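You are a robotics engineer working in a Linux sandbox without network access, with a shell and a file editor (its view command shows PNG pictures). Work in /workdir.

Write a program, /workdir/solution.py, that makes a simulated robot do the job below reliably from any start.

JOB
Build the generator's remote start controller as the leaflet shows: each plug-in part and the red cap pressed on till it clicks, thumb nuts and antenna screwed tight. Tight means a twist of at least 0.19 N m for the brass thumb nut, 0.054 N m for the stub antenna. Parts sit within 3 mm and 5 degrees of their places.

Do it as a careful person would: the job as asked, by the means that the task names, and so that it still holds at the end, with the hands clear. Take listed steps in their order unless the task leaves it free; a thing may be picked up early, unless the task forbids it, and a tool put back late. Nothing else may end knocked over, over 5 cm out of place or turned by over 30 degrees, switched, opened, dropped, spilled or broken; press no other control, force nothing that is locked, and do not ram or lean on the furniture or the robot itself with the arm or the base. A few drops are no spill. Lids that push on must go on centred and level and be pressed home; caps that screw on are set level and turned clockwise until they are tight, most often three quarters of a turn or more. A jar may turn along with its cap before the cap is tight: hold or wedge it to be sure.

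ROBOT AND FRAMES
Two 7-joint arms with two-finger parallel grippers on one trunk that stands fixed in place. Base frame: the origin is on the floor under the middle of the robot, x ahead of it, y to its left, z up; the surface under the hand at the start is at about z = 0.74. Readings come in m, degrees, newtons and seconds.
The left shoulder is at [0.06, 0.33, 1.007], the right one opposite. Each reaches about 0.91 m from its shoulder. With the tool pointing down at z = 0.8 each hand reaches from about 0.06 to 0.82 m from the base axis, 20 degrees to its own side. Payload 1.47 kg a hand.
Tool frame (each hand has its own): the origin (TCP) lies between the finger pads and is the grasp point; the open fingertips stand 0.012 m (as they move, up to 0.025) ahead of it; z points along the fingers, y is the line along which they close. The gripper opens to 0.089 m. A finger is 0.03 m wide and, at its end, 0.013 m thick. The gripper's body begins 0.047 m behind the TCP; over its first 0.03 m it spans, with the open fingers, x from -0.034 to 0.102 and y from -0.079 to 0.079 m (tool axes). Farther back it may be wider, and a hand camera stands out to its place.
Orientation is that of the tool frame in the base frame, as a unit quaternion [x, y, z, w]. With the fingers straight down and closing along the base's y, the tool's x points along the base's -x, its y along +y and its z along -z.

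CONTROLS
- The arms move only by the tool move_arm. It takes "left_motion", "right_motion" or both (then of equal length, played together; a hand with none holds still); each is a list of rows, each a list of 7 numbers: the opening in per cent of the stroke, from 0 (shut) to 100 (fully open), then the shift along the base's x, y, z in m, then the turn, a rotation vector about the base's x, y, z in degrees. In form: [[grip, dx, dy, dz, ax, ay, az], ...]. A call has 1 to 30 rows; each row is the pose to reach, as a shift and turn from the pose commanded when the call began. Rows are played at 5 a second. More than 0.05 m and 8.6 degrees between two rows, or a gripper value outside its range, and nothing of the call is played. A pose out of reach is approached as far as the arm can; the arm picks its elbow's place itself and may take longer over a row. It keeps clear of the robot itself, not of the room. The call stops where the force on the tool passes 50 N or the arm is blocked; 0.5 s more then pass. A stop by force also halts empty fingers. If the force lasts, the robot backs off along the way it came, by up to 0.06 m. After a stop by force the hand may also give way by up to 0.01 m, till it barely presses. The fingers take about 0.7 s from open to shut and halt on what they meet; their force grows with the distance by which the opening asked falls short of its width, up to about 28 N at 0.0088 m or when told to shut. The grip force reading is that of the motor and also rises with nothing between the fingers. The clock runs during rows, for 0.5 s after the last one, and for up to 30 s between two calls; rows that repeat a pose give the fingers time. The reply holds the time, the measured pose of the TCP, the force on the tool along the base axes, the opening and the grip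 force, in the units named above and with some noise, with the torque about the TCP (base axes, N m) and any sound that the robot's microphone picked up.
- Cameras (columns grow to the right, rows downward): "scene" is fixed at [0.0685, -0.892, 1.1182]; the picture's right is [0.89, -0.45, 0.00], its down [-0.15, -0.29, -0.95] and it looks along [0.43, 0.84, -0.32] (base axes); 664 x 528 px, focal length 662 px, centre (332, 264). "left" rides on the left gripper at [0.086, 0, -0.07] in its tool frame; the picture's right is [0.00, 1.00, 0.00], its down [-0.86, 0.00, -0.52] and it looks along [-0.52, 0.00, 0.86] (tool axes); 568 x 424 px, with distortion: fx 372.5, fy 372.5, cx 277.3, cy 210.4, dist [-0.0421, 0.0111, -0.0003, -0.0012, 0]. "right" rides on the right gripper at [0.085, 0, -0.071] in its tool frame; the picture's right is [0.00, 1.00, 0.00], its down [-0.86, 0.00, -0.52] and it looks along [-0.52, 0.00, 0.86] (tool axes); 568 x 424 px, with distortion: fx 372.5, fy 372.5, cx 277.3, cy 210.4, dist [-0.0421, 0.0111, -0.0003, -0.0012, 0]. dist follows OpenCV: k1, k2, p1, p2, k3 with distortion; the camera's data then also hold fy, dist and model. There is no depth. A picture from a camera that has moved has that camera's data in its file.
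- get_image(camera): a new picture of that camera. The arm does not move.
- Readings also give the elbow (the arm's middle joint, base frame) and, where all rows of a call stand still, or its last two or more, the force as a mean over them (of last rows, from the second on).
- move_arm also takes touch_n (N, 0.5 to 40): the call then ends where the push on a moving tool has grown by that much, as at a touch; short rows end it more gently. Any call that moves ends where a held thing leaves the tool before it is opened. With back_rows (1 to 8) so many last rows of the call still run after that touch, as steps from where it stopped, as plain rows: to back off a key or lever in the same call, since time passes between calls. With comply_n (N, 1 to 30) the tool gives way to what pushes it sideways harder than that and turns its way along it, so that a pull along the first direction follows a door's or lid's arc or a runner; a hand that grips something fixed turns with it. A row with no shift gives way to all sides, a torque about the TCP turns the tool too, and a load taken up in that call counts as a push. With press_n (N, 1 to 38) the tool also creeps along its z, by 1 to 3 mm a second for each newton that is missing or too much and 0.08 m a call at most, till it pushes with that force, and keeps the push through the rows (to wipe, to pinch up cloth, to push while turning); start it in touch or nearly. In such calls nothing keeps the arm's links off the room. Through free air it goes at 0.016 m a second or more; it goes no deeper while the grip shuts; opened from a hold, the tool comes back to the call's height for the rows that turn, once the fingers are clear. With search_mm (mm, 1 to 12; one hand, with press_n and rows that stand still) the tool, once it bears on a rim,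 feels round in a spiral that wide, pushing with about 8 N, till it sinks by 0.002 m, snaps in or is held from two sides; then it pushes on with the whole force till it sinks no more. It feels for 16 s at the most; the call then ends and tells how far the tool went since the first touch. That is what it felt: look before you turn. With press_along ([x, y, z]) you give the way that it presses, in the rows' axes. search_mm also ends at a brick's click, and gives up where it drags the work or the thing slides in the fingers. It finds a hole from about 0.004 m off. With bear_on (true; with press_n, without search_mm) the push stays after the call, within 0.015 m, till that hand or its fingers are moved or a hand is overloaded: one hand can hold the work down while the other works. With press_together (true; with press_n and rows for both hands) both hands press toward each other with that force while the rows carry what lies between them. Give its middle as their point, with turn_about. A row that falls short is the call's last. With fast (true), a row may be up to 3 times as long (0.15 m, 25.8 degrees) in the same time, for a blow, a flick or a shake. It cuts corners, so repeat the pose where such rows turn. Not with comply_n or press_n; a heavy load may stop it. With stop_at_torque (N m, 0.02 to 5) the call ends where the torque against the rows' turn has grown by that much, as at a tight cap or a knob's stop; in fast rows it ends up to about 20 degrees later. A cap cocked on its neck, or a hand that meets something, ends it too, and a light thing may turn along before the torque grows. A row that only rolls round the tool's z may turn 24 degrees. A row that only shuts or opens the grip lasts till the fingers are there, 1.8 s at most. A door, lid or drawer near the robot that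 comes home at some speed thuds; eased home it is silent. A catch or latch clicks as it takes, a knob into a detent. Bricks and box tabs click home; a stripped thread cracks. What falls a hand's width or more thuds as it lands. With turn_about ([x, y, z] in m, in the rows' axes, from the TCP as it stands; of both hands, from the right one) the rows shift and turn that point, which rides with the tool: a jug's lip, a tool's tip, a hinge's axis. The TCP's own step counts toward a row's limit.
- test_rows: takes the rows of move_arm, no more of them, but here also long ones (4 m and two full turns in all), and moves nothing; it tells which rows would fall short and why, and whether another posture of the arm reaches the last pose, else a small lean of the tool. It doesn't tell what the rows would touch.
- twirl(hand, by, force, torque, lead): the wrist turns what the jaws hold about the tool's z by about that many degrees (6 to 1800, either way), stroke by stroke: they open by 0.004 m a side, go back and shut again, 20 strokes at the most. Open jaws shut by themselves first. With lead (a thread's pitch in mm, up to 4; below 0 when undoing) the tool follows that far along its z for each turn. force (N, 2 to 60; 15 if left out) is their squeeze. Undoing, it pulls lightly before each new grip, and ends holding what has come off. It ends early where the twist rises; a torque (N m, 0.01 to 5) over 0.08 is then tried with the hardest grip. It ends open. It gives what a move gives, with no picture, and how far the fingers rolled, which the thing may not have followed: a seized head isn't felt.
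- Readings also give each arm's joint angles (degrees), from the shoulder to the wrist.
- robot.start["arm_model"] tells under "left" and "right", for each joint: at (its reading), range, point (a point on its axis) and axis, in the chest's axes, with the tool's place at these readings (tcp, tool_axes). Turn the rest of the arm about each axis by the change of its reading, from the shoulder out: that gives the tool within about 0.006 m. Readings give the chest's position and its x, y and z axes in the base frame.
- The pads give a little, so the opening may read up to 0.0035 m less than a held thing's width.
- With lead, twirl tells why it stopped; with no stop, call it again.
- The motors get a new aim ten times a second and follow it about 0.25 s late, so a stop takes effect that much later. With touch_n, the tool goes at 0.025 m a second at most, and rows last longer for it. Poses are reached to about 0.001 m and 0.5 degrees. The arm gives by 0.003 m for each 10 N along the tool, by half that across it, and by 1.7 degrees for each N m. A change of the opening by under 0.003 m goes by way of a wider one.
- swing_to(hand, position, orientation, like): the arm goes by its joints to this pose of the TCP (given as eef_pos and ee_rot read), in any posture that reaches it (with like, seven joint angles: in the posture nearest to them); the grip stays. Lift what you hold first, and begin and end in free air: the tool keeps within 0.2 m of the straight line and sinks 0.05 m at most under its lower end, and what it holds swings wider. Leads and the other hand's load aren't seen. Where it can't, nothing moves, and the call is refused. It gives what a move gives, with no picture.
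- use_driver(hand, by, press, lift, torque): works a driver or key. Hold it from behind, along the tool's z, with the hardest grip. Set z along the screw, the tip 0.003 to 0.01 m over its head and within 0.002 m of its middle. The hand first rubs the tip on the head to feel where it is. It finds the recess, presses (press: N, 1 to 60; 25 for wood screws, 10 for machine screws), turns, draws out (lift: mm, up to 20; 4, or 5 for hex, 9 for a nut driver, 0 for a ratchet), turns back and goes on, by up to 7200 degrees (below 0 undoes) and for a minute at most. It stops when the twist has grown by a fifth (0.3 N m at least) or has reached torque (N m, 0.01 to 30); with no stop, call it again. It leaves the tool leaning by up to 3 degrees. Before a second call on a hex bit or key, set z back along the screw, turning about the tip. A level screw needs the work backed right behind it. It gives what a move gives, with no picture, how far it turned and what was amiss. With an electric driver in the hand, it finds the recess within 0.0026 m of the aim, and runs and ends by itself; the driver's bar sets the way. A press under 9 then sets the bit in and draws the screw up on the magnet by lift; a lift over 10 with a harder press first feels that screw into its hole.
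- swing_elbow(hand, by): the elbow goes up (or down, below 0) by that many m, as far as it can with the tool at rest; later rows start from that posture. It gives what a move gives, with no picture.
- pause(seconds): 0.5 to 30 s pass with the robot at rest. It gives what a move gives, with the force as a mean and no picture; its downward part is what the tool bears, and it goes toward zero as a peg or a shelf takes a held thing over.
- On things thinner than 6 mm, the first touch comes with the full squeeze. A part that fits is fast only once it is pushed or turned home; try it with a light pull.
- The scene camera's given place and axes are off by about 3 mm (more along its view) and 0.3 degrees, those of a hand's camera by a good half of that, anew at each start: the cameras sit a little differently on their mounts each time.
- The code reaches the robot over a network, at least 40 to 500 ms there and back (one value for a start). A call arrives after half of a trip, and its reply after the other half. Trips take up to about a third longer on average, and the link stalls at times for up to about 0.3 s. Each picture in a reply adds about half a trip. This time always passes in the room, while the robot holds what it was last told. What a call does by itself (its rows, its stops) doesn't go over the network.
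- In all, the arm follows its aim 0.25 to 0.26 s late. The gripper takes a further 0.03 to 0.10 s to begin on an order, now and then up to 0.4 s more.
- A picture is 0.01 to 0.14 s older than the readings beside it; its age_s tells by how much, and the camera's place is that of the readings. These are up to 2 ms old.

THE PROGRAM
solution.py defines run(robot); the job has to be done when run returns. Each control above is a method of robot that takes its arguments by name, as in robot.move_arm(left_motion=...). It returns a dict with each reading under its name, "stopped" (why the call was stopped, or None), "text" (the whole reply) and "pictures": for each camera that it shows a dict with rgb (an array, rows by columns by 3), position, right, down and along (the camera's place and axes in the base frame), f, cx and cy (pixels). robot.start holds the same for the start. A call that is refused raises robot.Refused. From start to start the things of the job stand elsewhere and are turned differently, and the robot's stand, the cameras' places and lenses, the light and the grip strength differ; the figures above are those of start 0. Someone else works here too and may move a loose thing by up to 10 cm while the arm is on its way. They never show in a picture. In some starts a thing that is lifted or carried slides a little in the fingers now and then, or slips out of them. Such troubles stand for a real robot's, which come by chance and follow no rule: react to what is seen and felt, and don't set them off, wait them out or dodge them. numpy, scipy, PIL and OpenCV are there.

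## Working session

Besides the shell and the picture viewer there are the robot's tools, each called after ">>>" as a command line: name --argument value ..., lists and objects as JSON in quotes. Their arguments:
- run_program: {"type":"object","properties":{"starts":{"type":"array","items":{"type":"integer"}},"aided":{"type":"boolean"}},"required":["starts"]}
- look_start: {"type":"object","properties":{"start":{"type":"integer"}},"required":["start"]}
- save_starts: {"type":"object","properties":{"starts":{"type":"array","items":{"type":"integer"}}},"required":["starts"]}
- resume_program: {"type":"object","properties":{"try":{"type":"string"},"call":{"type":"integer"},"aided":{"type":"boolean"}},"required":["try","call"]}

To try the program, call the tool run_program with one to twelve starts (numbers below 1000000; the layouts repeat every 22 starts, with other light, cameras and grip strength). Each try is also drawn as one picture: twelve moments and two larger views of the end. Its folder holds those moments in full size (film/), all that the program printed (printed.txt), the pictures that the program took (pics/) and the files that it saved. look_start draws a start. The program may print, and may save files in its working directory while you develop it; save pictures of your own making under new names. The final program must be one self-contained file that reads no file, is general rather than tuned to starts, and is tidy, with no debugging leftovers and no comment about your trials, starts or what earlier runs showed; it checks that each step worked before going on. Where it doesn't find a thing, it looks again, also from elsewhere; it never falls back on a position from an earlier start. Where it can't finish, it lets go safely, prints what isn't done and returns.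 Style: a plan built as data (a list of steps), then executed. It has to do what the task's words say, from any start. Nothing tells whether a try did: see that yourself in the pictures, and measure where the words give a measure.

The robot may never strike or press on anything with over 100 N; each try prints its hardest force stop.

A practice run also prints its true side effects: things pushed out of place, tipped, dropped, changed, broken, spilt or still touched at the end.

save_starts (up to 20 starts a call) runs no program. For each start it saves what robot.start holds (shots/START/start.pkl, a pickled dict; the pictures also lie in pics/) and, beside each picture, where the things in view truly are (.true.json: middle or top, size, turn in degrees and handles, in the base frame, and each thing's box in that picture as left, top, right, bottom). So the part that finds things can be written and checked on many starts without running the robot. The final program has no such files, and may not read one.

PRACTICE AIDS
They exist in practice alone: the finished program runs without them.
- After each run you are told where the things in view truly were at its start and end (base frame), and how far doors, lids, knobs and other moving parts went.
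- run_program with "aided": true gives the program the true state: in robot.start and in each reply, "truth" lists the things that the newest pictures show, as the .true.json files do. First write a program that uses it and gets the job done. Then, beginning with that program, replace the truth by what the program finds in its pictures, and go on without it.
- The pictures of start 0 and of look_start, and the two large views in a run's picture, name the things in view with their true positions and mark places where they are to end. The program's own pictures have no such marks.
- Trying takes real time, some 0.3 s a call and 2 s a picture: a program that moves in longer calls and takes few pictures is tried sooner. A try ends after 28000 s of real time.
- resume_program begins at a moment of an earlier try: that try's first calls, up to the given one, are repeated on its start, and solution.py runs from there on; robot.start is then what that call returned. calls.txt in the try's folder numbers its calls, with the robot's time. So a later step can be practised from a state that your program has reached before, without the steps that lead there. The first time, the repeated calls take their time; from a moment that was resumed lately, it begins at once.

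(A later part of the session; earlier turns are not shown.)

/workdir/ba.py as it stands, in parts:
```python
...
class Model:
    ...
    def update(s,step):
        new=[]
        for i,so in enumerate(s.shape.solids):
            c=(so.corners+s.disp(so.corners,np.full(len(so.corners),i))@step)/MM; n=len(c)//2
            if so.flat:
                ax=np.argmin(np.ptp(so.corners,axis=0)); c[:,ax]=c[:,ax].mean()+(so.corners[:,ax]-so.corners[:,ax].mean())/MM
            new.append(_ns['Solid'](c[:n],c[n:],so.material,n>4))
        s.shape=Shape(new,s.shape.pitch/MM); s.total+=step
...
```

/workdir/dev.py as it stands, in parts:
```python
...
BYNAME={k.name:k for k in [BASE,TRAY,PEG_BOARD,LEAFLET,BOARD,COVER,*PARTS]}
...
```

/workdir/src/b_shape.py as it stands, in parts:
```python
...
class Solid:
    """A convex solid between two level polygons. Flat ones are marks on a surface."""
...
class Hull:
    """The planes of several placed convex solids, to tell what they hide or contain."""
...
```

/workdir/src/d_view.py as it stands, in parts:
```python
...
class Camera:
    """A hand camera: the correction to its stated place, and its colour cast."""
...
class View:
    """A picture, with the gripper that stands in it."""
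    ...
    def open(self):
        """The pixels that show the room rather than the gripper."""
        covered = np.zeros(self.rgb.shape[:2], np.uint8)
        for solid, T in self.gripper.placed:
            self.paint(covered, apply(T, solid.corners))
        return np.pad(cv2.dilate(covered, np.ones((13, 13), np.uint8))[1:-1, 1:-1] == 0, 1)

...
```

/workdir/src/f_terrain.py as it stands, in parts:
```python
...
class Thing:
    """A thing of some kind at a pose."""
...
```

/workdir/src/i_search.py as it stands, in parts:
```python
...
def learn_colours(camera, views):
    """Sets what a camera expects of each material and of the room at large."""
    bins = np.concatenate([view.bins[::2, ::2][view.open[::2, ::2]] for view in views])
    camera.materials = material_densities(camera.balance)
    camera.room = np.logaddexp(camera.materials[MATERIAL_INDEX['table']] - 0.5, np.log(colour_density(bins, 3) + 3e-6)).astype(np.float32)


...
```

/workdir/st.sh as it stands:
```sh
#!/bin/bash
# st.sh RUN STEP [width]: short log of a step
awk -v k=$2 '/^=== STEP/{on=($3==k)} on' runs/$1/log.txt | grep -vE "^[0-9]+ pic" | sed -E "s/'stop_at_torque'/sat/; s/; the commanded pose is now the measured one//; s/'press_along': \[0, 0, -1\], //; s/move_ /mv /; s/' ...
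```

```bash
cd /workdir; cat src/i_search.py; cat dev.py
```

```text
# ---------------------------------------------------------------- colours

# material: its lit colour, how much its brightness varies, how often it is shaded, how much white shine it shows
MATERIALS = {
    'table': ((112, 88, 69), 0.12, 0.15, 17), 'wood': ((174, 152, 123), 0.12, 0.15, 14), 'slot': ((78, 66, 51), 0.3, 0.1, 8),
    'grey': ((132, 134, 143), 0.12, 0.4, 16), 'metal': ((131, 132, 136), 0.26, 0.45, 35), 'cream': ((160, 150, 136), 0.3, 0.9, 45),
    'black': ((20, 18, 17), 0.4, 1.0, 30), 'hole': ((45, 42, 40), 0.3, 0.5, 21), 'paper': ((165, 160, 150), 0.15, 0.4, 14),
    'pcb': ((38, 89, 58), 0.12, 0.9, 34), 'brass': ((112, 81, 21), 0.3, 0.25, 20), 'yellow': ((180, 148, 18), 0.16, 0.4, 45),
    'green': ((50, 138, 72), 0.13, 0.7, 35), 'red': ((190, 40, 34), 0.12, 0.85, 40), 'blue': ((45, 85, 167), 0.13, 0.7, 35),
    'orange': ((167, 73, 16), 0.17, 0.85, 33),
}
MATERIAL_INDEX = {name: i for i, name in enumerate([*MATERIALS, 'any'])} | {'print': len(MATERIALS)}
LEVELS = 48
CELL = 4 * MM
GRID = np.stack(np.meshgrid(np.arange(0.1, 1.2, CELL), np.arange(-0.8, 0.8, CELL), [0], indexing='ij'), -1)[:, :, 0]


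def colour_bins(rgb):
    levels = (np.sqrt(np.clip(rgb, 0, 255) / 256) * LEVELS).astype(np.int32)
    return levels @ np.array([LEVELS ** 2, LEVELS, 1], np.int32)


def colour_density(bins, blur):
    counts = np.bincount(bins.ravel(), minlength=LEVELS ** 3).reshape([LEVELS] * 3)
    return ndimage.gaussian_filter((counts / bins.size).astype(np.float32), blur).ravel()


def material_colours(colour, spread, shade, shine, count):
    """Colours that a material shows: lit or shaded, with some white shine, and blurred into the table at its edges."""
    rng = np.random.default_rng(0)
    light = np.exp(spread * rng.normal(size=(count, 1)) + 0.04 * rng.normal(size=(count, 3)))
    light *= np.where(rng.random((count, 1)) < shade, rng.uniform(0.25, 1, (count, 1)), 1)
    rgb = light * colour + shine * rng.exponential(size=(count, 1))
    table = np.multiply(MATERIALS['table'][0], rng.uniform(0.4, 1.1, (count, 1)))
    return rgb + np.maximum(rng.uniform(-2.5, 0.4, (count, 1)), 0) * (table - rgb) + rng.normal(0, 1.5, (count, 3))


def material_densities(balance):
    """How likely each colour is on each material, for a camera with the given colour gains."""
    tables = [colour_density(colour_bins(material_colours(*look, 150000) * balance), 0.6) for look in MATERIALS.values()]
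    return np.log(np.array(tables + [0 * tables[0]], np.float32) + 1e-7)


def learn_colours(camera, views):
    """Sets what a camera expects of each material and of the room at large."""
    bins = np.concatenate([view.bins[::2, ::2][view.open[::2, ::2]] for view in views])
    camera.materials = material_densities(camera.balance)
    camera.room = np.logaddexp(camera.materials[MATERIAL_INDEX['table']] - 0.5, np.log(colour_density(bins, 3) + 3e-6)).astype(np.float32)


def balance_colours(camera, thing, views):
    """Takes a camera's colour gains from the grey and wooden tops of a thing."""
    skin, gains = thing.shape.skin, []
    for view, material in itertools.product(views, ('grey', 'wood')):
        points = apply(thing.T, skin.points[(skin.materials == material) & (unit(skin.areas)[:, 2] > 0.9)])
        rgb = sample(view.rgb, view.project(points[view.shows(points)])[None])[0].astype(float)
        gains.append(np.log(np.where(rgb.max(1, keepdims=True) < 252, rgb + 0.5, np.nan) / MATERIALS[material][0]))
    gains = np.vstack(gains)
    brightness = np.nan_to_num(gains.mean(1), nan=1)
    camera.balance = np.exp(np.median(brightness) + np.nanmedian(gains - brightness[:, None], 0))


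class Evidence:
    """Tells how much better a thing at some pose would explain a picture than the known things do."""

    def __init__(self, view, known=(), in_hand=False):
        self.view, self.to_camera, self.fields = view, inv(view.place), {}
        placed = [(solid, thing.T) for thing in known for solid in thing.shape.solids if solid.material in MATERIALS] + view.gripper.placed
        self.depths = np.where(view.open | in_hand, view.depths([pair for pair in placed if not pair[0].flat]) + 1.5 * MM, 0).ravel()
        explained, covered = view.camera.room[view.bins], {}
        for solid, T in placed:
            view.paint(covered.setdefault(solid.material, np.zeros_like(view.bins, np.uint8)), apply(T, solid.corners))
        for material, mask in covered.items():
            mask = cv2.dilate(mask, np.ones((5, 5), np.uint8)) > 0
            explained[mask] = np.maximum(explained[mask], view.camera.materials[MATERIAL_INDEX[material], view.bins[mask]])
        self.explained = explained.ravel()

    def find(self, local):
        """Where points in the camera's frame are in the picture, the numbers of those pixels, and whether they show."""
        uv = self.view.pixels(local)
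        u, v = (np.clip(uv[..., k] + 0.5, 0, size - 1).astype(np.int32) for k, size in enumerate(self.view.size))
        pixel = v * self.view.size[0] + u
        return uv, pixel, local[..., 2] < self.depths[pixel]

    def odds(self, local, materials):
        """The log odds for materials at points in the camera's frame, and whether the picture shows them."""
        _, pixel, shown = self.find(local)
        camera, bins = self.view.camera, self.view.bins.ravel()[pixel]
        likelihood = camera.materials[materials, bins]
        odds = np.maximum(likelihood - self.explained[pixel], np.minimum(likelihood - camera.room[bins], 0))
        return np.clip(odds, -2.5, 5), shown & (materials != MATERIAL_INDEX['any'])

    def seen_from(self, shape, poses):
        """The poses in the camera's frame, and along which of the SIGHTS each is seen."""
        local = (self.to_camera @ poses).astype(np.float32)
        return local, np.argmin(np.einsum('nji,nj->ni', local[:, :3, :3], apply(local, shape.middle)) @ SIGHTS.T, 1)

    def colours(self, shape, poses):
        """For each pose: the log odds summed over the area that shows (mm2), and that area."""
        looks, (local, sight) = shape.looks, self.seen_from(shape, poses)
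        odds, shown = self.odds(apply(local, looks.points[sight]), looks.materials[sight])
        areas = looks.areas[sight] * shown
        return np.stack([np.sum(areas * odds, 1), areas.sum(1)])

    def edges(self, shape, poses, blur):
        """For each pose: the length (mm) of its edges that the picture confirms within `blur` pixels, and that it should show."""
        if blur not in self.fields:
            self.fields[blur] = cv2.GaussianBlur(self.view.edge_field(), None, blur) * (2.5 * blur)
        lines, (local, sight) = shape.lines, self.seen_from(shape, poses)
        points, spans = apply(local, lines.points[sight]), lines.spans[sight] @ local[:, :3, :3].transpose(0, 2, 1)
        uv, _, shown = self.find(points)
        x, y = (spans[..., k] * points[..., 2] - points[..., k] * spans[..., 2] for k in (0, 1))
        field = sample(self.fields[blur], uv)
        found = np.clip((field[..., 0] * (y * y - x * x) - field[..., 1] * 2 * x * y) / (x * x + y * y + 1e-20), -0.3, 1)
        lengths = lines.lengths[sight] * shown
        return np.stack([np.sum(lengths * found, 1), lengths.sum(1)])


def colour_merit(evidence, shape, poses):
    return sum(e.colours(shape, poses)[0] for e in evidence)


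def full_merit(evidence, shape, poses, blur):
    """How well each pose explains the pictures, by colours and by edges."""
    found, total = sum(e.edges(shape, poses, blur) for e in evidence)
    return colour_merit(evidence, shape, poses) + 14 * (found - 0.25 * total)


def sightings(evidence, material, heights, searched, size, count):
    """The places over the GRID's `searched` cells, at one of some heights, that show a material in patches of a size."""
    points = np.array([GRID + np.asarray(height)[..., None] * Z for height in heights])
    wider, merits = ndimage.binary_dilation(searched, iterations=14), np.zeros(points.shape[:3], np.float32)
    for layer, merit in zip(points, merits):
        total = seen = 0
        for e in evidence:
            odds, shown = e.odds(apply(e.to_camera, layer[wider]).astype(np.float32), MATERIAL_INDEX[material])
            total, seen = total + np.maximum(odds, 0) * shown, seen + shown
        merit[wider] = total / (seen + 0.7)
        merit[:] = cv2.GaussianBlur(merit, None, size / CELL / 3) - 0.8 * cv2.GaussianBlur(merit, None, size / CELL)
    reach = 2 * round(size / CELL / 2) + 1
    peaks = np.flatnonzero((merits == ndimage.maximum_filter(merits, (2 * len(points), reach, reach))) & (merits > 0.08) & searched)
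    return points.reshape(-1, 3)[peaks[np.argsort(-merits.ravel()[peaks])[:count]]]


def distinct(kind, poses, scores, count, apart):
    """The best poses that differ from each other by a share of the thing's size."""
    shape, order, kept = kind.shape, np.argsort(-scores), []
    marks = shape.middle + shape.radius * np.array([Z, -Z] if kind.round else [X, -X, Z])
    places = apply(poses[order], marks)
    alive = np.ones(len(order), bool)
    while alive.any() and len(kept) < count:
        kept.append(order[alive.argmax()])
        for twin in poses[kept[-1]] @ kind.symmetries[:1 if kind.round else None]:
            alive &= np.linalg.norm(places - apply(twin, marks), axis=2).max(1) > apart * shape.radius
    return poses[kept]


def climb(shape, poses, rate, spread, settle=lambda poses: poses, rounds=8, tries=16, axes=np.eye(3)):
    """Improves each pose by random steps along and about some axes, which get smaller."""
    rng = np.random.default_rng(0)
    centre = shift(*shape.middle)
    for size in np.geomspace(1, 0.15, rounds):
        steps = rng.normal(size=(len(poses), tries, 6)) * spread * size @ np.kron(np.eye(2), axes.T)
        steps[:, 0] = 0
        trials = settle((nudge((poses @ centre)[:, None], steps) @ inv(centre)).reshape(-1, 4, 4))
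        scores = rate(trials).reshape(len(poses), tries)
        poses = trials[scores.argmax(1) + tries * np.arange(len(poses))]
    return poses, scores.max(1)


def assess(shape, T, evidence):
    """How well a pose explains the pictures: in all, by colours, and by the share of its edges that show."""
    odds, area = sum(e.colours(shape, T[None]) for e in evidence)[:, 0]
    found, total = sum(e.edges(shape, T[None], 1) for e in evidence)[:, 0]
    return SimpleNamespace(T=T, merit=full_merit(evidence, shape, T[None], 1)[0], odds=odds / (area + 100), area=area, support=found / (total + 10))


def plausible(fit, support=0.25):
    """Whether enough of a fit's edges show: the less its colours speak for it, the more must."""
    return fit.support > support + 0.35 * max(0.5 - fit.odds, 0)


def overhead(views, height):
    """The pictures laid flat on the GRID at a height and blended, and which cells they show."""
    total = weight = 0
    for view in views:
        uv = view.project(GRID + height * Z)
        shown = sample(view.open.astype(np.float32), uv)[..., None] / np.sum((GRID + height * Z - view.eye) ** 2, 2, keepdims=True) ** 2
        total, weight = total + shown * sample(cv2.blur(view.rgb, (3, 3)), uv) / view.camera.balance, weight + shown
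    return (total / np.maximum(weight, 1e-6)).astype(np.float32), weight[..., 0] > 0


def top_view(kind, yaw):
    """How a large thing looks at its level, in the GRID's cells, and where its origin lies in that."""
    solids = [s for s in kind.shape.solids if s.material in MATERIALS and s.corners[:, 2].min() < kind.level + 0.02]
    outlines = [apply(turn(Z, yaw), s.corners)[:, :2] / CELL for s in solids]
    low, high = np.floor(np.vstack(outlines).min(0)) - 4, np.ceil(np.vstack(outlines).max(0)) + 4
    picture = np.full((*(3 * (high - low)).astype(int), 3), MATERIALS['table'][0], np.float32)
    for solid, outline in sorted(zip(solids, outlines), key=lambda pair: pair[0].corners[:, 2].max()):
        cv2.fillConvexPoly(picture, cv2.convexHull((3 * (outline - low)[:, ::-1] + 1.5).astype(np.int32)), MATERIALS[solid.material][0])
    return cv2.resize(picture, None, fx=1 / 3, fy=1 / 3, interpolation=cv2.INTER_AREA), -low * CELL


def outline_matches(kind, views, table, searched):
    """Rough poses at which the GRID's `searched` cells look like a large thing from above."""
    mosaic, shown = overhead(views, table + kind.level)
    mosaic[~(shown & searched)] = MATERIALS['table'][0]
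    poses, scores = [], []
    for yaw in range(0, 360, 5) if kind is BOARD else range(-130, -49, 4):
        picture, origin = top_view(kind, yaw)
        picture -= picture.mean((0, 1))
        match = np.maximum(cv2.matchTemplate(mosaic, picture, cv2.TM_CCORR), 0) / np.sum(picture ** 2)
        mean, square = (cv2.blur(image, picture.shape[1::-1], anchor=(0, 0))[:len(match), :match.shape[1]] for image in (mosaic, mosaic ** 2))
        merit = match * np.minimum(match, 0.5) / np.sqrt((square - mean ** 2).sum(2) + 10) * picture.std()
        cell = np.unravel_index(merit.argmax(), merit.shape)
        poses.append(pose(rot(Z, yaw), GRID[cell] + np.r_[origin, table]))
        scores.append(merit.max())
    return distinct(kind, np.array(poses), np.array(scores), 4, 0.05)


def locate_large(kind, evidence, table, searched):
    """The level pose of a large thing that fits the pictures best, and the share of its edges that are seen there."""
    def rate(trials):
        return colour_merit(evidence, kind.shape, trials)

    views = [e.view for e in evidence]
    if kind is COVER:
        points = sightings(evidence, kind.key, [table + kind.key_point[2]], searched, 0.04, 4)
        poses = np.array([shift(*point) @ turn(Z, yaw) @ shift(*-kind.key_point) for point in points for yaw in range(0, 360, 6)])
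        if not len(poses):
            return None, 0
        poses = distinct(kind, poses, rate(poses), 4, 0.3)
    else:
        poses = outline_matches(kind, views, table, searched)
    climbed = climb(kind.shape, poses, rate, np.r_[12 * MM, 12 * MM, 0, 0, 0, 0.08], rounds=10)
    poses = [*distinct(kind, *climbed, 2, 0.05), *poses]
    views = sorted(views, key=lambda view: -view.shows(apply(poses[0], kind.shape.edges.points[::10])).sum())[:4]
    for reaches, kept in (((20, 14, 8, 4) if kind is LEAFLET else (8, 6, 4), 2), ((3, 3, 2), 1)):
        poses = [fit_edges(kind.shape, T, views, reaches, sigma=LEVEL) for T in poses]
        supports = [found / (total + 100) for found, total in (edge_support(kind.shape, T, views) for T in poses)]
        poses = [poses[k] for k in np.argsort(supports)[::-1][:kept]]
    return poses[0], max(supports)


def firm_ground(table, things):
    """The terrain without the loose parts."""
    return Terrain(table, [thing for thing in things if thing.fitted or thing.kind.large and thing.kind is not LEAFLET])


def locate_part(kind, point, evidence, terrain, others, thorough=True):
    """The best pose of a small part near a point: at rest on the terrain, or else leaning on it or on the `others`."""
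    shape, views = kind.shape, [e.view for e in evidence]
    feet = np.vstack([shape.corners, shape.edges.points[::8]])

    def settle(poses, floating=False):
        points, middles = apply(poses, feet), apply(poses, shape.middle)[:, None]
        sink = (terrain.height(points - 1.5 * MM * unit(points - middles)) - points[..., 2]).max(1)
        poses[:, 2, 3] += np.maximum(sink - 2 * MM, 0) if floating else sink
        return poses

    def placed(orientations, points):
        return np.array([shift(*point) @ T @ shift(*-kind.key_point) for T in orientations for point in points])

    def search(poses, count, spread, floating):
        scores = full_merit(evidence, shape, settle(poses, floating), 3)
        for blur, size, kept, apart in ((3, 1, count, 0.4), (1, 0.3, count // 2, 0.15)):
            poses, scores = climb(shape, distinct(kind, poses, scores, kept, apart), lambda trials: full_merit(evidence, shape, trials, blur),
                                  size * spread, lambda trials: settle(trials, floating), 10 if floating else 6)
        poses = [*distinct(kind, poses, scores, 3, 0.1)]
        poses += [fit_edges(shape, T, views, (2, 2, 2), others, NEAR if floating else RESTING) for T in poses]
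        return max((assess(shape, T, evidence) for T in poses), key=lambda fit: fit.merit)

    yaws = [turn(Z, yaw) for yaw in range(0, 360, 15)]
    resting = [yaw @ rest for rest in kind.rests for yaw in (yaws[:1] if kind.round and abs(rest[2, 2]) > 0.99 else yaws)]
    offsets = [0 * X] + [radius * MM * heading(a) for radius, count in ((5, 6), (10, 10))[:1 + thorough] for a in np.arange(count) * 360 / count]
    at_rest = search(placed(resting, point + offsets), 24 if thorough else 10, np.r_[3 * MM, 3 * MM, 0, 0, 0, 0.15], False)
    if not thorough:
        return at_rest
    any_way, leaning = [pose(R) for R in Rotation.random(2000, 0).as_matrix()], at_rest
    for _ in range(2):
        poses = np.vstack([placed(any_way, [apply(leaning.T, kind.key_point)]), [leaning.T]])
        leaning = search(poses, 24, np.r_[[2.5 * MM] * 3, [0.15] * 3], True)
    props = others.depth(apply(leaning.T, feet)) > -3 * MM
    doubt = 0.25 if props.any() else 0.7
    return leaning if leaning.merit - doubt * leaning.area > at_rest.merit else at_rest


def locate_held(shape, T, evidence, closing, upward):
    """The pose of a thing between the fingers: near T, unless it has clearly slid down or turned.

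    `upward` is the way that was up when it was taken. Its place is well known that way, and badly seen along the line of sight."""
    def frame(z):
        x = unit(np.cross(closing, z))
        return np.array([x, closing, np.cross(x, closing)]).T

    def doubt(poses):
        aside, _, up = ((apply(poses, shape.middle) - middle) @ frame(Z) / MM).T
        return shape.radius / 0.018 * (10 * aside ** 2 + np.maximum(-15 * up, 75 * up) + 6 * angle_between(poses, T))

    middle = apply(T, shape.middle)
    poses = np.array([shift(*-drop * frame(Z)[:, 2]) @ T for drop in np.linspace(0, 0.01, 24)])
    for blur, size, kept in ((3, 3, 24), (3, 1.5, 12), (1, 0.7, 6)):
        poses, scores = climb(shape, poses[:kept], lambda trials: full_merit([evidence], shape, trials, blur) - doubt(trials),
                              size * np.array([MM, 0.1 * MM, MM, 0.002, 0.04, 0.002]), axes=frame(Z))
        poses = poses[np.argsort(-scores)]
    sigma, axes = (1 * MM, 0.3 * MM, 0.12 * MM, 0.01, 0.03, 0.01), frame(upward + unit(evidence.view.eye - middle))
    near, slid = (assess(shape, fit_edges(shape, start, [evidence.view], reaches, None, sigma, axes=axes), [evidence])
                  for start, reaches in ((T, (4, 3, 2, 2)), (poses[0], (2, 2, 2))))
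    return slid if slid.support > near.support + 0.05 and slid.merit - doubt(slid.T) > near.merit else near


def evidence_for(point, evidence, others, count=4):
    """The pictures that show a point best: from close by and from different sides."""
    left, chosen = [e for e in evidence if e.view.shows(point[None], others, 20)[0]], []
    while left and len(chosen) < count:
        def cost(e):
            alike = sum(max(0, unit(e.view.eye - point) @ unit(c.view.eye - point) - 0.8) for c in chosen)
            return np.linalg.norm(e.view.eye - point) + alike
        chosen.append(left.pop(np.argmin([cost(e) for e in left])))
    return chosen


def hull_near(point, things, reach=0.07):
    """The opaque solids of the things around a point."""
    def near(solid, T):
        corners = apply(T, solid.corners)
        return np.all(corners.min(0) < point + reach) and np.all(corners.max(0) > point - (reach, reach, 0.02))
    return Hull([(solid, thing.T) for thing in things for solid in thing.shape.opaque if near(solid, thing.T)])


def best_guesses(guesses, wanted, known, support):
    """The things of the wanted kinds that the best of some fits stand for, no two in one place."""
    found, missing = [], list(wanted)
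    for kind, fit in sorted(guesses, key=lambda guess: -guess[1].merit * guess[1].support):
        thing = Thing(kind, fit.T)
        others = found + [other for other in known if not other.kind.large]
        if kind in missing and plausible(fit, support) and all(np.linalg.norm(thing.centre - other.centre) > 0.014 for other in others):
            found.append(thing)
            missing.remove(kind)
    return found


def find_parts(wanted, views, table, known, searched):
    """Looks in the GRID's `searched` cells for small parts of the wanted kinds; returns those it finds."""
    evidence, found = [Evidence(view, known) for view in views], []
    terrain = firm_ground(table, known)
    ground = ndimage.minimum_filter(terrain.height(GRID), 3)
    for key in dict.fromkeys(kind.key for kind in wanted):
        kinds, guesses = [kind for kind in wanted if kind.key == key], []
        for point in sightings(evidence, key, [ground + rise * MM for rise in (7, 17, 27)], searched, 0.025, len(kinds) + 6):
            others = hull_near(point, known + found)
            near = evidence_for(point, evidence, others)
            for thorough in (False, True) if near else ():
                fits = [(kind, locate_part(kind, point, near, terrain, others, thorough)) for kind in dict.fromkeys(kinds)]
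                guesses += fits
                if any(plausible(fit, 0.45) for _, fit in fits) or all(fit.odds < 0.3 for _, fit in fits):
                    break
            if len(best_guesses(guesses, kinds, known + found, 0.38)) == len(kinds):
                break
        found += best_guesses(guesses, kinds, known + found, 0.28)
    return found
import json,glob,pickle,time,sys,os
os.environ['OMP_NUM_THREADS']=os.environ['OPENBLAS_NUM_THREADS']='1'
for _f in sorted(glob.glob('/workdir/src/[a-y]_*.py')): exec(compile(open(_f).read(),_f,'exec'))
cv2.setNumThreads(1)
from mont import mont
np.set_printoptions(precision=3,suppress=True,linewidth=170)
MOUNT0=pose(np.array([[0,1,0],[-0.8563,0,-0.5166],[-0.5166,0,0.8563]]).T,(0.086,0,-0.07))
def load_view(f,cam,gap=89):
    p=json.load(open(f[:-4]+'.json')); p['rgb']=cv2.imread(f)[...,::-1]
    v=View(p,cam); v.name=f
    if 'scene' not in f:
        T=v.stated@inv(MOUNT0); v.gripper=Hull([(s,T) for s in fingers_shape(round(gap)).solids+knuckles(gap)])
    return v
def load_run(d,start=False):
    cams={h:Camera() for h in('left','right')}
    return [load_view(f,cams[f[:-4].split('_')[-1]]) for f in sorted(glob.glob(d+'/pics/*.png')) if 'scene' not in f and (start or '/000_' not in f)],cams
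def truth(st):
    th={}
    for c in ['scene','left','right']:
        for t in json.load(open(f'/workdir/shots/{st%22}/pics/000_{c}.true.json'))['things']: th[(t['name'],tuple(t['centre']))]=t
    return list(th.values())
def showfix(c): return step_between(np.eye(4),c.fix)*np.r_[[1000]*3,[57.3]*3]
def ortho(view,T,xr,yr,z=0,res=0.25,grid=10):
    xs=np.arange(xr[0],xr[1],res); ys=np.arange(yr[1],yr[0],-res)
    P=np.stack(np.broadcast_arrays(xs[None],ys[:,None],z),-1)*MM
    uv=view.project(apply(T,P.reshape(-1,3))).reshape(len(ys),len(xs),2)
    im=cv2.remap(view.rgb,uv.astype(np.float32),None,cv2.INTER_CUBIC)[...,::-1].copy()
    if grid:
        for x in range(int(np.ceil(xr[0]/grid))*grid,xr[1],grid):
            u=int((x-xr[0])/res)
            for y in range(int(np.ceil(yr[0]/grid))*grid,yr[1],grid):
                cv2.drawMarker(im,(u,int((yr[1]-y)/res)),(255,0,255),cv2.MARKER_CROSS,4)
                if x==0: cv2.putText(im,str(y),(2,int((yr[1]-y)/res)+4),0,0.35,(0,255,255))
            cv2.putText(im,str(x),(u-8,10),0,0.35,(0,255,255))
    return im
def overlay(view,items,scale=3,half=None,centre=None,gamma=0.8):
    im=view.rgb[...,::-1]; o=np.zeros(2)
    if half:
        c=view.project(apply(items[0][1],items[0][0].middle) if centre is None else centre); o=np.round(c-half)
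        im=cv2.warpAffine(np.ascontiguousarray(im),np.array([[1,0,-o[0]],[0,1,-o[1]]]),(2*half,2*half))
    im=cv2.resize(im,None,fx=scale,fy=scale,interpolation=cv2.INTER_CUBIC)
    im=(255*(im/255.)**gamma).astype('uint8')
    for k,(s,T) in enumerate(items):
        seen=s.edges_seen(apply(inv(T),view.eye))
        P=s.edges.points[seen]; d=s.edges.spans[seen]*0.3
        ok=apply(inv(view.place)@T,P)[:,2]>0.02
        a=(view.project(apply(T,P-d))-o+0.5)*scale-0.5; b=(view.project(apply(T,P+d))-o+0.5)*scale-0.5
        for p,q in zip(a[ok],b[ok]):
            if np.abs(p).max()<5000 and np.abs(q).max()<5000: cv2.line(im,tuple((p*16).astype(int)),tuple((q*16).astype(int)),(255,255,0) if k==0 else (255,0,255),1,cv2.LINE_AA,4)
    return np.ascontiguousarray(im[::-1,::-1])
def sdir(st): return (glob.glob(f'/workdir/runs/009_start{st}')+glob.glob(f'/workdir/runs/010_start{st}'))[0]
def survey(st):
    d=sdir(st); cams={h:Camera() for h in('left','right')}
    V={h:[load_view(f,cams[h]) for f in sorted(glob.glob(d+f'/pics/*{h}.png'))] for h in cams}
    data=pickle.load(open(d+'/data.pkl','rb'))
    th={(t['name'],tuple(t['centre'])):t for n,ts in data['truths'] for t in ts}
    for t in truth(st): th[(t['name'],tuple(t['centre']))]=t
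    return V,cams,list(th.values())
BYNAME={k.name:k for k in [BASE,TRAY,PEG_BOARD,LEAFLET,BOARD,COVER,*PARTS]}
def scene(st):
    C=pickle.load(open('/workdir/cal.pkl','rb'))
    V,cams,th=survey(st)
    for h in cams: cams[h].fix,cams[h].balance=C[st][h][1:]; learn_colours(cams[h],V[h])
    things=[Thing(BYNAME[n],T) for n,T in C[st]['things']]
    return V,cams,th,things
```

```bash
cd /workdir; cat >> dev.py <<'EOF'
def load_dump(f):
    d=pickle.load(open(f,'rb')); cams=[]
    for fix,bal in d['cams']:
        c=Camera(); c.fix,c.balance=fix,bal; cams.append(c)
    views=[]
    for p in d['views']:
        S=p['stated']; rgb=cv2.imdecode(p['png'],1)
        pic=dict(rgb=rgb,position=S[:3,3],right=S[:3,0],down=S[:3,1],along=S[:3,2],f=np.ravel(p['f'])[0],fy=np.ravel(p['f'])[-1],cx=p['centre'][0],cy=p['centre'][1],dist=p['dist'])
        sol=[]
        for dd,T in p['gripper']:
            s=Solid.__new__(Solid); s.__dict__.update(dd); sol.append((s,T))
        views.append(View(pic,cams[p['cam']],Hull(sol)))
    d['views']=views; d['cams']=cams
    th=[]
    for n,T,fit in d['things']: t=Thing(BYNAME[n],T); t.fitted=t.sure=fit; th.append(t)
    d['things']=th; d['kind']=BYNAME[d['name']]
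    for c in cams:
        vs=[v for v in views if v.camera is c]
        if vs: learn_colours(c,vs)
    return d
class FakeRobot:
    class Refused(Exception): pass
def load_state(start,tag,cls=None):
    st=pickle.load(open(f'/workdir/states/{start}_{tag}.pkl','rb')); r=FakeRobot(); r.start=st['start']; S=(cls or Job)(r)
    for n,T,f in st['things']: S.things.append(Thing(BYNAME[n],T)); S.things[-1].fitted=S.things[-1].sure=f
    return S
EOF
sed -n 1,75p src/d_view.py; grep -n "no clear way" runs/022_*/log.txt | cut -c1-120
```

```text
# ---------------------------------------------------------------- pictures

class Camera:
    """A hand camera: the correction to its stated place, and its colour cast."""

    def __init__(self):
        self.fix = np.eye(4)
        self.balance = np.ones(3)
        self.materials = self.room = self.rays = None


class View:
    """A picture, with the gripper that stands in it."""

    def __init__(self, picture, camera, gripper=None):
        self.rgb, self.camera = np.ascontiguousarray(picture['rgb']), camera
        axes = np.array([picture['right'], picture['down'], picture['along']], float).T
        self.stated = pose(Rotation.from_matrix(axes).as_matrix(), picture['position'])
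        self.f = np.array([picture['f'], picture.get('fy', picture['f'])], np.float32)
        self.centre = np.array([picture['cx'], picture['cy']], np.float32)
        self.dist = [float(d) for d in picture.get('dist', [0] * 5)]
        self.size = np.array(self.rgb.shape[1::-1])
        self.gripper = gripper or Hull([])

    @property
    def place(self):
        return self.stated @ self.camera.fix

    @property
    def eye(self):
        return self.place[:3, 3]

    def bins(self):
        return colour_bins(cv2.GaussianBlur(self.rgb.astype(np.float32), (3, 3), 0.6))

    def open(self):
        """The pixels that show the room rather than the gripper."""
        covered = np.zeros(self.rgb.shape[:2], np.uint8)
        for solid, T in self.gripper.placed:
            self.paint(covered, apply(T, solid.corners))
        return np.pad(cv2.dilate(covered, np.ones((13, 13), np.uint8))[1:-1, 1:-1] == 0, 1)

    def paint(self, mask, corners):
        """Fills the outline of a convex solid in a mask."""
        local = apply(inv(self.place), corners)
        if local[:, 2].min() > 0.01:
            cv2.fillConvexPoly(mask, cv2.convexHull(np.round(self.pixels(local)).astype(np.int32)), 1)

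    def depths(self, placed):
        """How far along the camera's axis each pixel meets one of the placed solids."""
        if self.camera.rays is None:
            grid = (np.stack(np.meshgrid(*map(np.arange, self.size)), -1) - self.centre) / self.f
            flat = cv2.undistortPoints(grid.reshape(-1, 1, 2), np.eye(3), np.array(self.dist)).reshape(grid.shape)
            self.camera.rays = np.dstack([flat, np.ones(grid.shape[:2])]).astype(np.float32)
        depths, to_camera = np.full(self.rgb.shape[:2], 9, np.float32), inv(self.place)
        for solid, T in placed:
            T = to_camera @ T
            uv = self.pixels(apply(T, solid.corners))
            (u0, v0), (u1, v1) = np.clip([uv.min(0), uv.max(0) + 2], 0, self.size).astype(int)
            normals = solid.normals @ T[:3, :3].T
            slopes = np.einsum('nk,vuk->nvu', normals.astype(np.float32), self.camera.rays[v0:v1, u0:u1]) + np.float32(1e-9)
            meets = np.float32(solid.offsets + normals @ T[:3, 3])[:, None, None] / slopes
            enters, leaves = np.where(slopes < 0, meets, 0).max(0), np.where(slopes > 0, meets, 9).min(0)
            np.minimum(depths[v0:v1, u0:u1], np.where(enters < leaves, enters, 9), out=depths[v0:v1, u0:u1])
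        return depths

    def edge_field(self):
        """The picture's edges, thinned: their strength in the direction of twice their angle."""
        image = cv2.GaussianBlur(self.rgb.astype(np.float32), None, 0.7)
        x, y = (cv2.Sobel(image, -1, *order, scale=1 / 8) for order in ((1, 0), (0, 1)))
        field = np.dstack([np.sum(x * x - y * y, 2), np.sum(2 * x * y, 2)])
        power, angle = np.linalg.norm(field, axis=2), np.arctan2(field[..., 1], field[..., 0]) / 2
runs/022_start138/log.txt:399:RECOVER there is no clear way
runs/022_start138/log.txt:406:RECOVER there is no clear way
runs/022_start138/log.txt:413:RECOVER there is no clear way
runs/022_start138/log.txt:420:RECOVER there is no clear way
runs/022_start138/log.txt:427:GAVE UP there is no clear way
runs/022_start138/log.txt:515:RECOVER there is no clear way
runs/022_start138/log.txt:525:RECOVER there is no clear way
runs/022_start138/log.txt:535:RECOVER there is no clear way
runs/022_start138/log.txt:545:RECOVER there is no clear way
runs/022_start138/log.txt:555:GAVE UP there is no clear way
runs/022_start139/log.txt:1471:RECOVER there is no clear way
runs/022_start139/log.txt:1484:RECOVER there is no clear way
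runs/022_start139/log.txt:1497:GAVE UP there is no clear way
runs/022_start140/log.txt:1055:RECOVER there is no clear way
runs/022_start140/log.txt:1749:RECOVER there is no clear way
runs/022_start140/log.txt:1762:RECOVER there is no clear way
runs/022_start140/log.txt:1775:RECOVER there is no clear way
runs/022_start140/log.txt:1788:RECOVER there is no clear way
runs/022_start140/log.txt:1801:GAVE UP there is no clear way
runs/022_start142/log.txt:571:RECOVER there is no clear way
runs/022_start142/log.txt:581:RECOVER there is no clear way
runs/022_start142/log.txt:591:RECOVER there is no clear way
runs/022_start142/log.txt:601:RECOVER there is no clear way
runs/022_start142/log.txt:611:GAVE UP there is no clear way
runs/022_start142/log.txt:1139:RECOVER there is no clear way
runs/022_start142/log.txt:1152:RECOVER there is no clear way
runs/022_start142/log.txt:1165:RECOVER there is no clear way
runs/022_start142/log.txt:1178:RECOVER there is no clear way
runs/022_start142/log.txt:1191:GAVE UP there is no clear way
```

```bash
cd /workdir; ./st.sh 022_start138 3 200 | head -40; echo; ./st.sh 022_start139 17 200 | tail -32
```

```text
=== STEP 3 yellow blade fuse cpu 184
313 swing r 963.2  p [741.6 -411.8 872.7] F [-0.4 0.8 -0.2] T [-0.02 -0.02 0.0] g 29.4 0.0
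314 mv r 964.1 {n: 1 to: [34 0 0 0 0 0 0.0]} p [741.5 -411.8 872.7] F [0 -0.6 0.5] T [0 -0.01 0.0] g 29.4 0.1
INSPECT yellow blade fuse at [818.0 -420 744.0] tilt 86.9 moved 0.4 support 0.62 cpu 3 TRUTH d [-0.9 0.5 -0.4] tilt 87/87 yaw -128/51
TAKE yellow blade fuse right tilt 23 23 firm 0.56 slack 0.006 width 0.029 goal [523.04 -419.92 763.29] 87
316 mv r 974.5 {n: 1 to: [46 0 0 0 0 0 0.0]} p [741.5 -411.8 872.6] F [0.1 0.7 -0.5] T [-0.03 0.01 -0.02] g 41.0 0.0
317 swing r 981.1  p [299.9 -450.3 1039.9] F [0.3 -0.1 -0.7] T [0 0 -0.01] g 41.0 0.0
RECOVER there is no clear way
318 swing r 987.6  p [794.0 -417.7 834.7] F [-0.3 0.2 0.1] T [0 -0.02 0.02] g 41.0 0.0
319 mv r 988.5 {n: 1 to: [46 0 0 0 0 0 0.0]} p [794.3 -417.7 833.9] F [-0.5 -0.5 -0.2] T [0 0.02 -0.01] g 41.0 0.1
INSPECT yellow blade fuse at [819.0 -421.0 744.0] tilt 86.9 moved 0.8 support 0.66 cpu 3 TRUTH d [-0.4 -0.1 -0.4] tilt 87/87 yaw -128/51
TAKE yellow blade fuse right tilt 23 23 firm 0.56 slack 0.006 width 0.029 goal [523.04 -419.92 763.29] 87
321 swing r 1003.1  p [299.3 -450.1 1040.3] F [0 0.1 -0.6] T [0.02 0.01 -0.02] g 41.0 0.3
RECOVER there is no clear way
322 swing r 1009.6  p [741.5 -411.6 873.2] F [-0.2 0.4 -0.2] T [0.03 0.03 0.01] g 41.0 0.0
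323 mv r 1010.5 {n: 1 to: [46 0 0 0 0 0 0.0]} p [741.3 -411.9 873.2] F [0 0.2 -0.6] T [0 0.03 0.03] g 41.0 0.0
INSPECT yellow blade fuse at [818.0 -421.0 744.0] tilt 86.9 moved 0.3 support 0.62 cpu 2 TRUTH d [-0.6 0.2 -0.4] tilt 87/87 yaw -128/51
TAKE yellow blade fuse right tilt 23 23 firm 0.56 slack 0.006 width 0.029 goal [523.04 -419.92 763.29] 87
325 swing r 1022.7  p [299.7 -449.6 1039.7] F [-0.2 0.2 -0.5] T [-0.01 0 -0.03] g 41.0 0.0
RECOVER there is no clear way
326 swing r 1029.1  p [741.8 -411.3 873.1] F [0.1 -0.6 0.2] T [-0.01 -0.01 0.01] g 41.0 0.1
327 mv r 1030 {n: 1 to: [46 0 0 0 0 0 0.0]} p [741.7 -411.7 873.4] F [-0.4 -0.3 0.7] T [-0.03 -0.02 0.01] g 41.0 0.0
INSPECT yellow blade fuse at [818.0 -421.0 744.0] tilt 86.9 moved 0.2 support 0.63 cpu 2 TRUTH d [-0.6 0.1 -0.4] tilt 87/87 yaw -128/51
TAKE yellow blade fuse right tilt 23 23 firm 0.56 slack 0.006 width 0.029 goal [523.04 -419.92 763.29] 87
329 swing r 1042.3  p [299.9 -449.8 1039.8] F [0 0.8 -0.2] T [0.03 -0.01 -0.02] g 41.0 0.1
RECOVER there is no clear way
330 swing r 1048.9  p [741.8 -410.9 873.3] F [-0.7 0.8 0.0] T [0.01 0.02 0.04] g 41.0 0.1
331 mv r 1049.8 {n: 1 to: [46 0 0 0 0 0 0.0]} p [741.5 -411.5 873.4] F [0.2 -1.5 0.0] T [0 0.01 0.03] g 41.0 0.0
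INSPECT yellow blade fuse at [819.0 -421.0 744.0] tilt 86.9 moved 0.4 support 0.6 cpu 2 TRUTH d [-0.4 -0.2 -0.4] tilt 87/87 yaw -128/51
TAKE yellow blade fuse right tilt 23 23 firm 0.56 slack 0.006 width 0.029 goal [523.04 -419.92 763.29] 87
333 swing r 1062.7  p [300.1 -450.4 1040.2] F [-0.3 0.6 0.1] T [-0.03 -0.02 -0.02] g 41.0 0.0
GAVE UP there is no clear way
RECOVER None

HEIGHT 6.6 off [0.5 1.5]
HEIGHT 6.6 off [0.5 1.5]
RELEASE nut [544.77 -146.62 768.11 0.03 0.12 -89.68]
1148 mv l 3110.4 {n: 1 to: [33 0 0 0 0 0 0.0]} p [545.2 -147.4 797.5] F [0.2 -0.4 0.6] T [-0.01 0 0.02] g 29.2 0 stops so far: 1 the hardest at 50 N
1149 mv l 3111.9 {n: 3 to: [33 0 0 45.0 0 0 0.0]} p [544.6 -147.5 842.5] F [-0.2 -0.7 0.3] T [-0.01 0 0.0] g 29.2 0 stops so far: 1 the hardest at 50 N
RISE 6.5 1 525 -0.1 0.62 TRUTH d [-0.7 -61.1 -2.8] tilt 0/0 yaw -90/123
ROLL 114 46
1151 mv l 3114.4 {n: 1 to: [33 0 0 0 0 0 0.0]} p [544.7 -147.5 842.5] F [0 -0.4 0.5] T [0.01 0.01 0.02] g 29.2 0.1 stops so far: 1 the hardest at 50 N
1152 mv l 3115.9 {n: 1 to: [33 0 0 30 0 0 0.0]} p [544.6 -147.4 873.4] F [0.3 1.1 0.3] T [0 -0.05 -0.02] g 29.2 0.1 stops so far: 1 the hardest at 50 N
1153 swing l 3119.1  p [300.2 450 1040.6] F [0 0.5 0.1] T [-0.01 -0.02 0.0] g 29.2 0.1 stops so far: 1 the hardest at 50 N
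RECOVER there is no clear way
RISE None 1 0 0 0 
1155 swing l 3124.6  p [538.7 -168.2 861.2] F [0.7 0 0.2] T [-0.03 0.02 0.0] g 29.2 0.2 stops so far: 1 the hardest at 50 N
1156 mv l 3125.7 {n: 1 to: [33 0 0 0 0 0 0.0]} p [539.4 -167.7 861.8] F [-0.2 -0.6 -0.6] T [0.04 -0.03 -0.01] g 29.2 0.1 stops so far: 1 the hardest at 50 N
1158 swing l 3131.0  p [543.5 -153.0 864.3] F [-0.2 -0.3 -0.9] T [0.03 0 -0.02] g 29.2 0.1 stops so far: 1 the hardest at 50 N
1159 mv l 3132.1 {n: 1 to: [33 0 0 0 0 0 0.0]} p [543.4 -152.9 864.1] F [0.1 -0.2 0.9] T [0 0.02 0.02] g 29.2 0 stops so far: 1 the hardest at 50 N
RISE 7.5 2 1043 2.6 0.55 TRUTH d [-0.7 -61.1 -1.8] tilt 0/0 yaw -90/123
ROLL 114 46
1161 mv l 3135.4 {n: 1 to: [33 0 0 0 0 0 0.0]} p [543.4 -152.9 864.1] F [0.8 1.0 -0.3] T [0 -0.01 -0.03] g 29.2 0 stops so far: 1 the hardest at 50 N
1162 swing l 3139.0  p [300 450.2 1040.4] F [-0.5 -0.6 0.9] T [0 0.02 -0.01] g 29.2 0 stops so far: 1 the hardest at 50 N
RECOVER there is no clear way
RISE None 1 0 0 0 
1164 swing l 3144.7  p [539.1 -167.4 862.0] F [-0.1 -0.2 0.0] T [-0.04 0.02 0.02] g 29.2 0.1 stops so far: 1 the hardest at 50 N
1165 mv l 3145.8 {n: 1 to: [33 0 0 0 0 0 0.0]} p [539.3 -167.3 862.9] F [-0.4 -0.1 0.5] T [0.01 0 0.01] g 29.2 0.1 stops so far: 1 the hardest at 50 N
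1167 swing l 3151.2  p [543.7 -152.6 865.6] F [0.2 0.4 0.3] T [-0.03 -0.01 0.0] g 29.2 0 stops so far: 1 the hardest at 50 N
1168 mv l 3152.3 {n: 1 to: [33 0 0 0 0 0 0.0]} p [543.5 -152.7 865.2] F [-1.0 0.3 -0.8] T [0.02 0 0.0] g 29.2 0 stops so far: 1 the hardest at 50 N
RISE 8.0 2 1043 2.5 0.6 TRUTH d [-0.7 -61.1 -1.3] tilt 0/0 yaw -90/123
ROLL 114 46
1170 mv l 3155.5 {n: 1 to: [33 0 0 0 0 0 0.0]} p [543.5 -152.6 865.2] F [-0.4 -0.5 -0.2] T [0 0 -0.01] g 29.2 0.1 stops so far: 1 the hardest at 50 N
1171 swing l 3159.1  p [300.4 450 1039.9] F [0.4 1.5 0.1] T [0.04 0.02 -0.02] g 29.2 0.2 stops so far: 1 the hardest at 50 N
GAVE UP there is no clear way
RECOVER None
```

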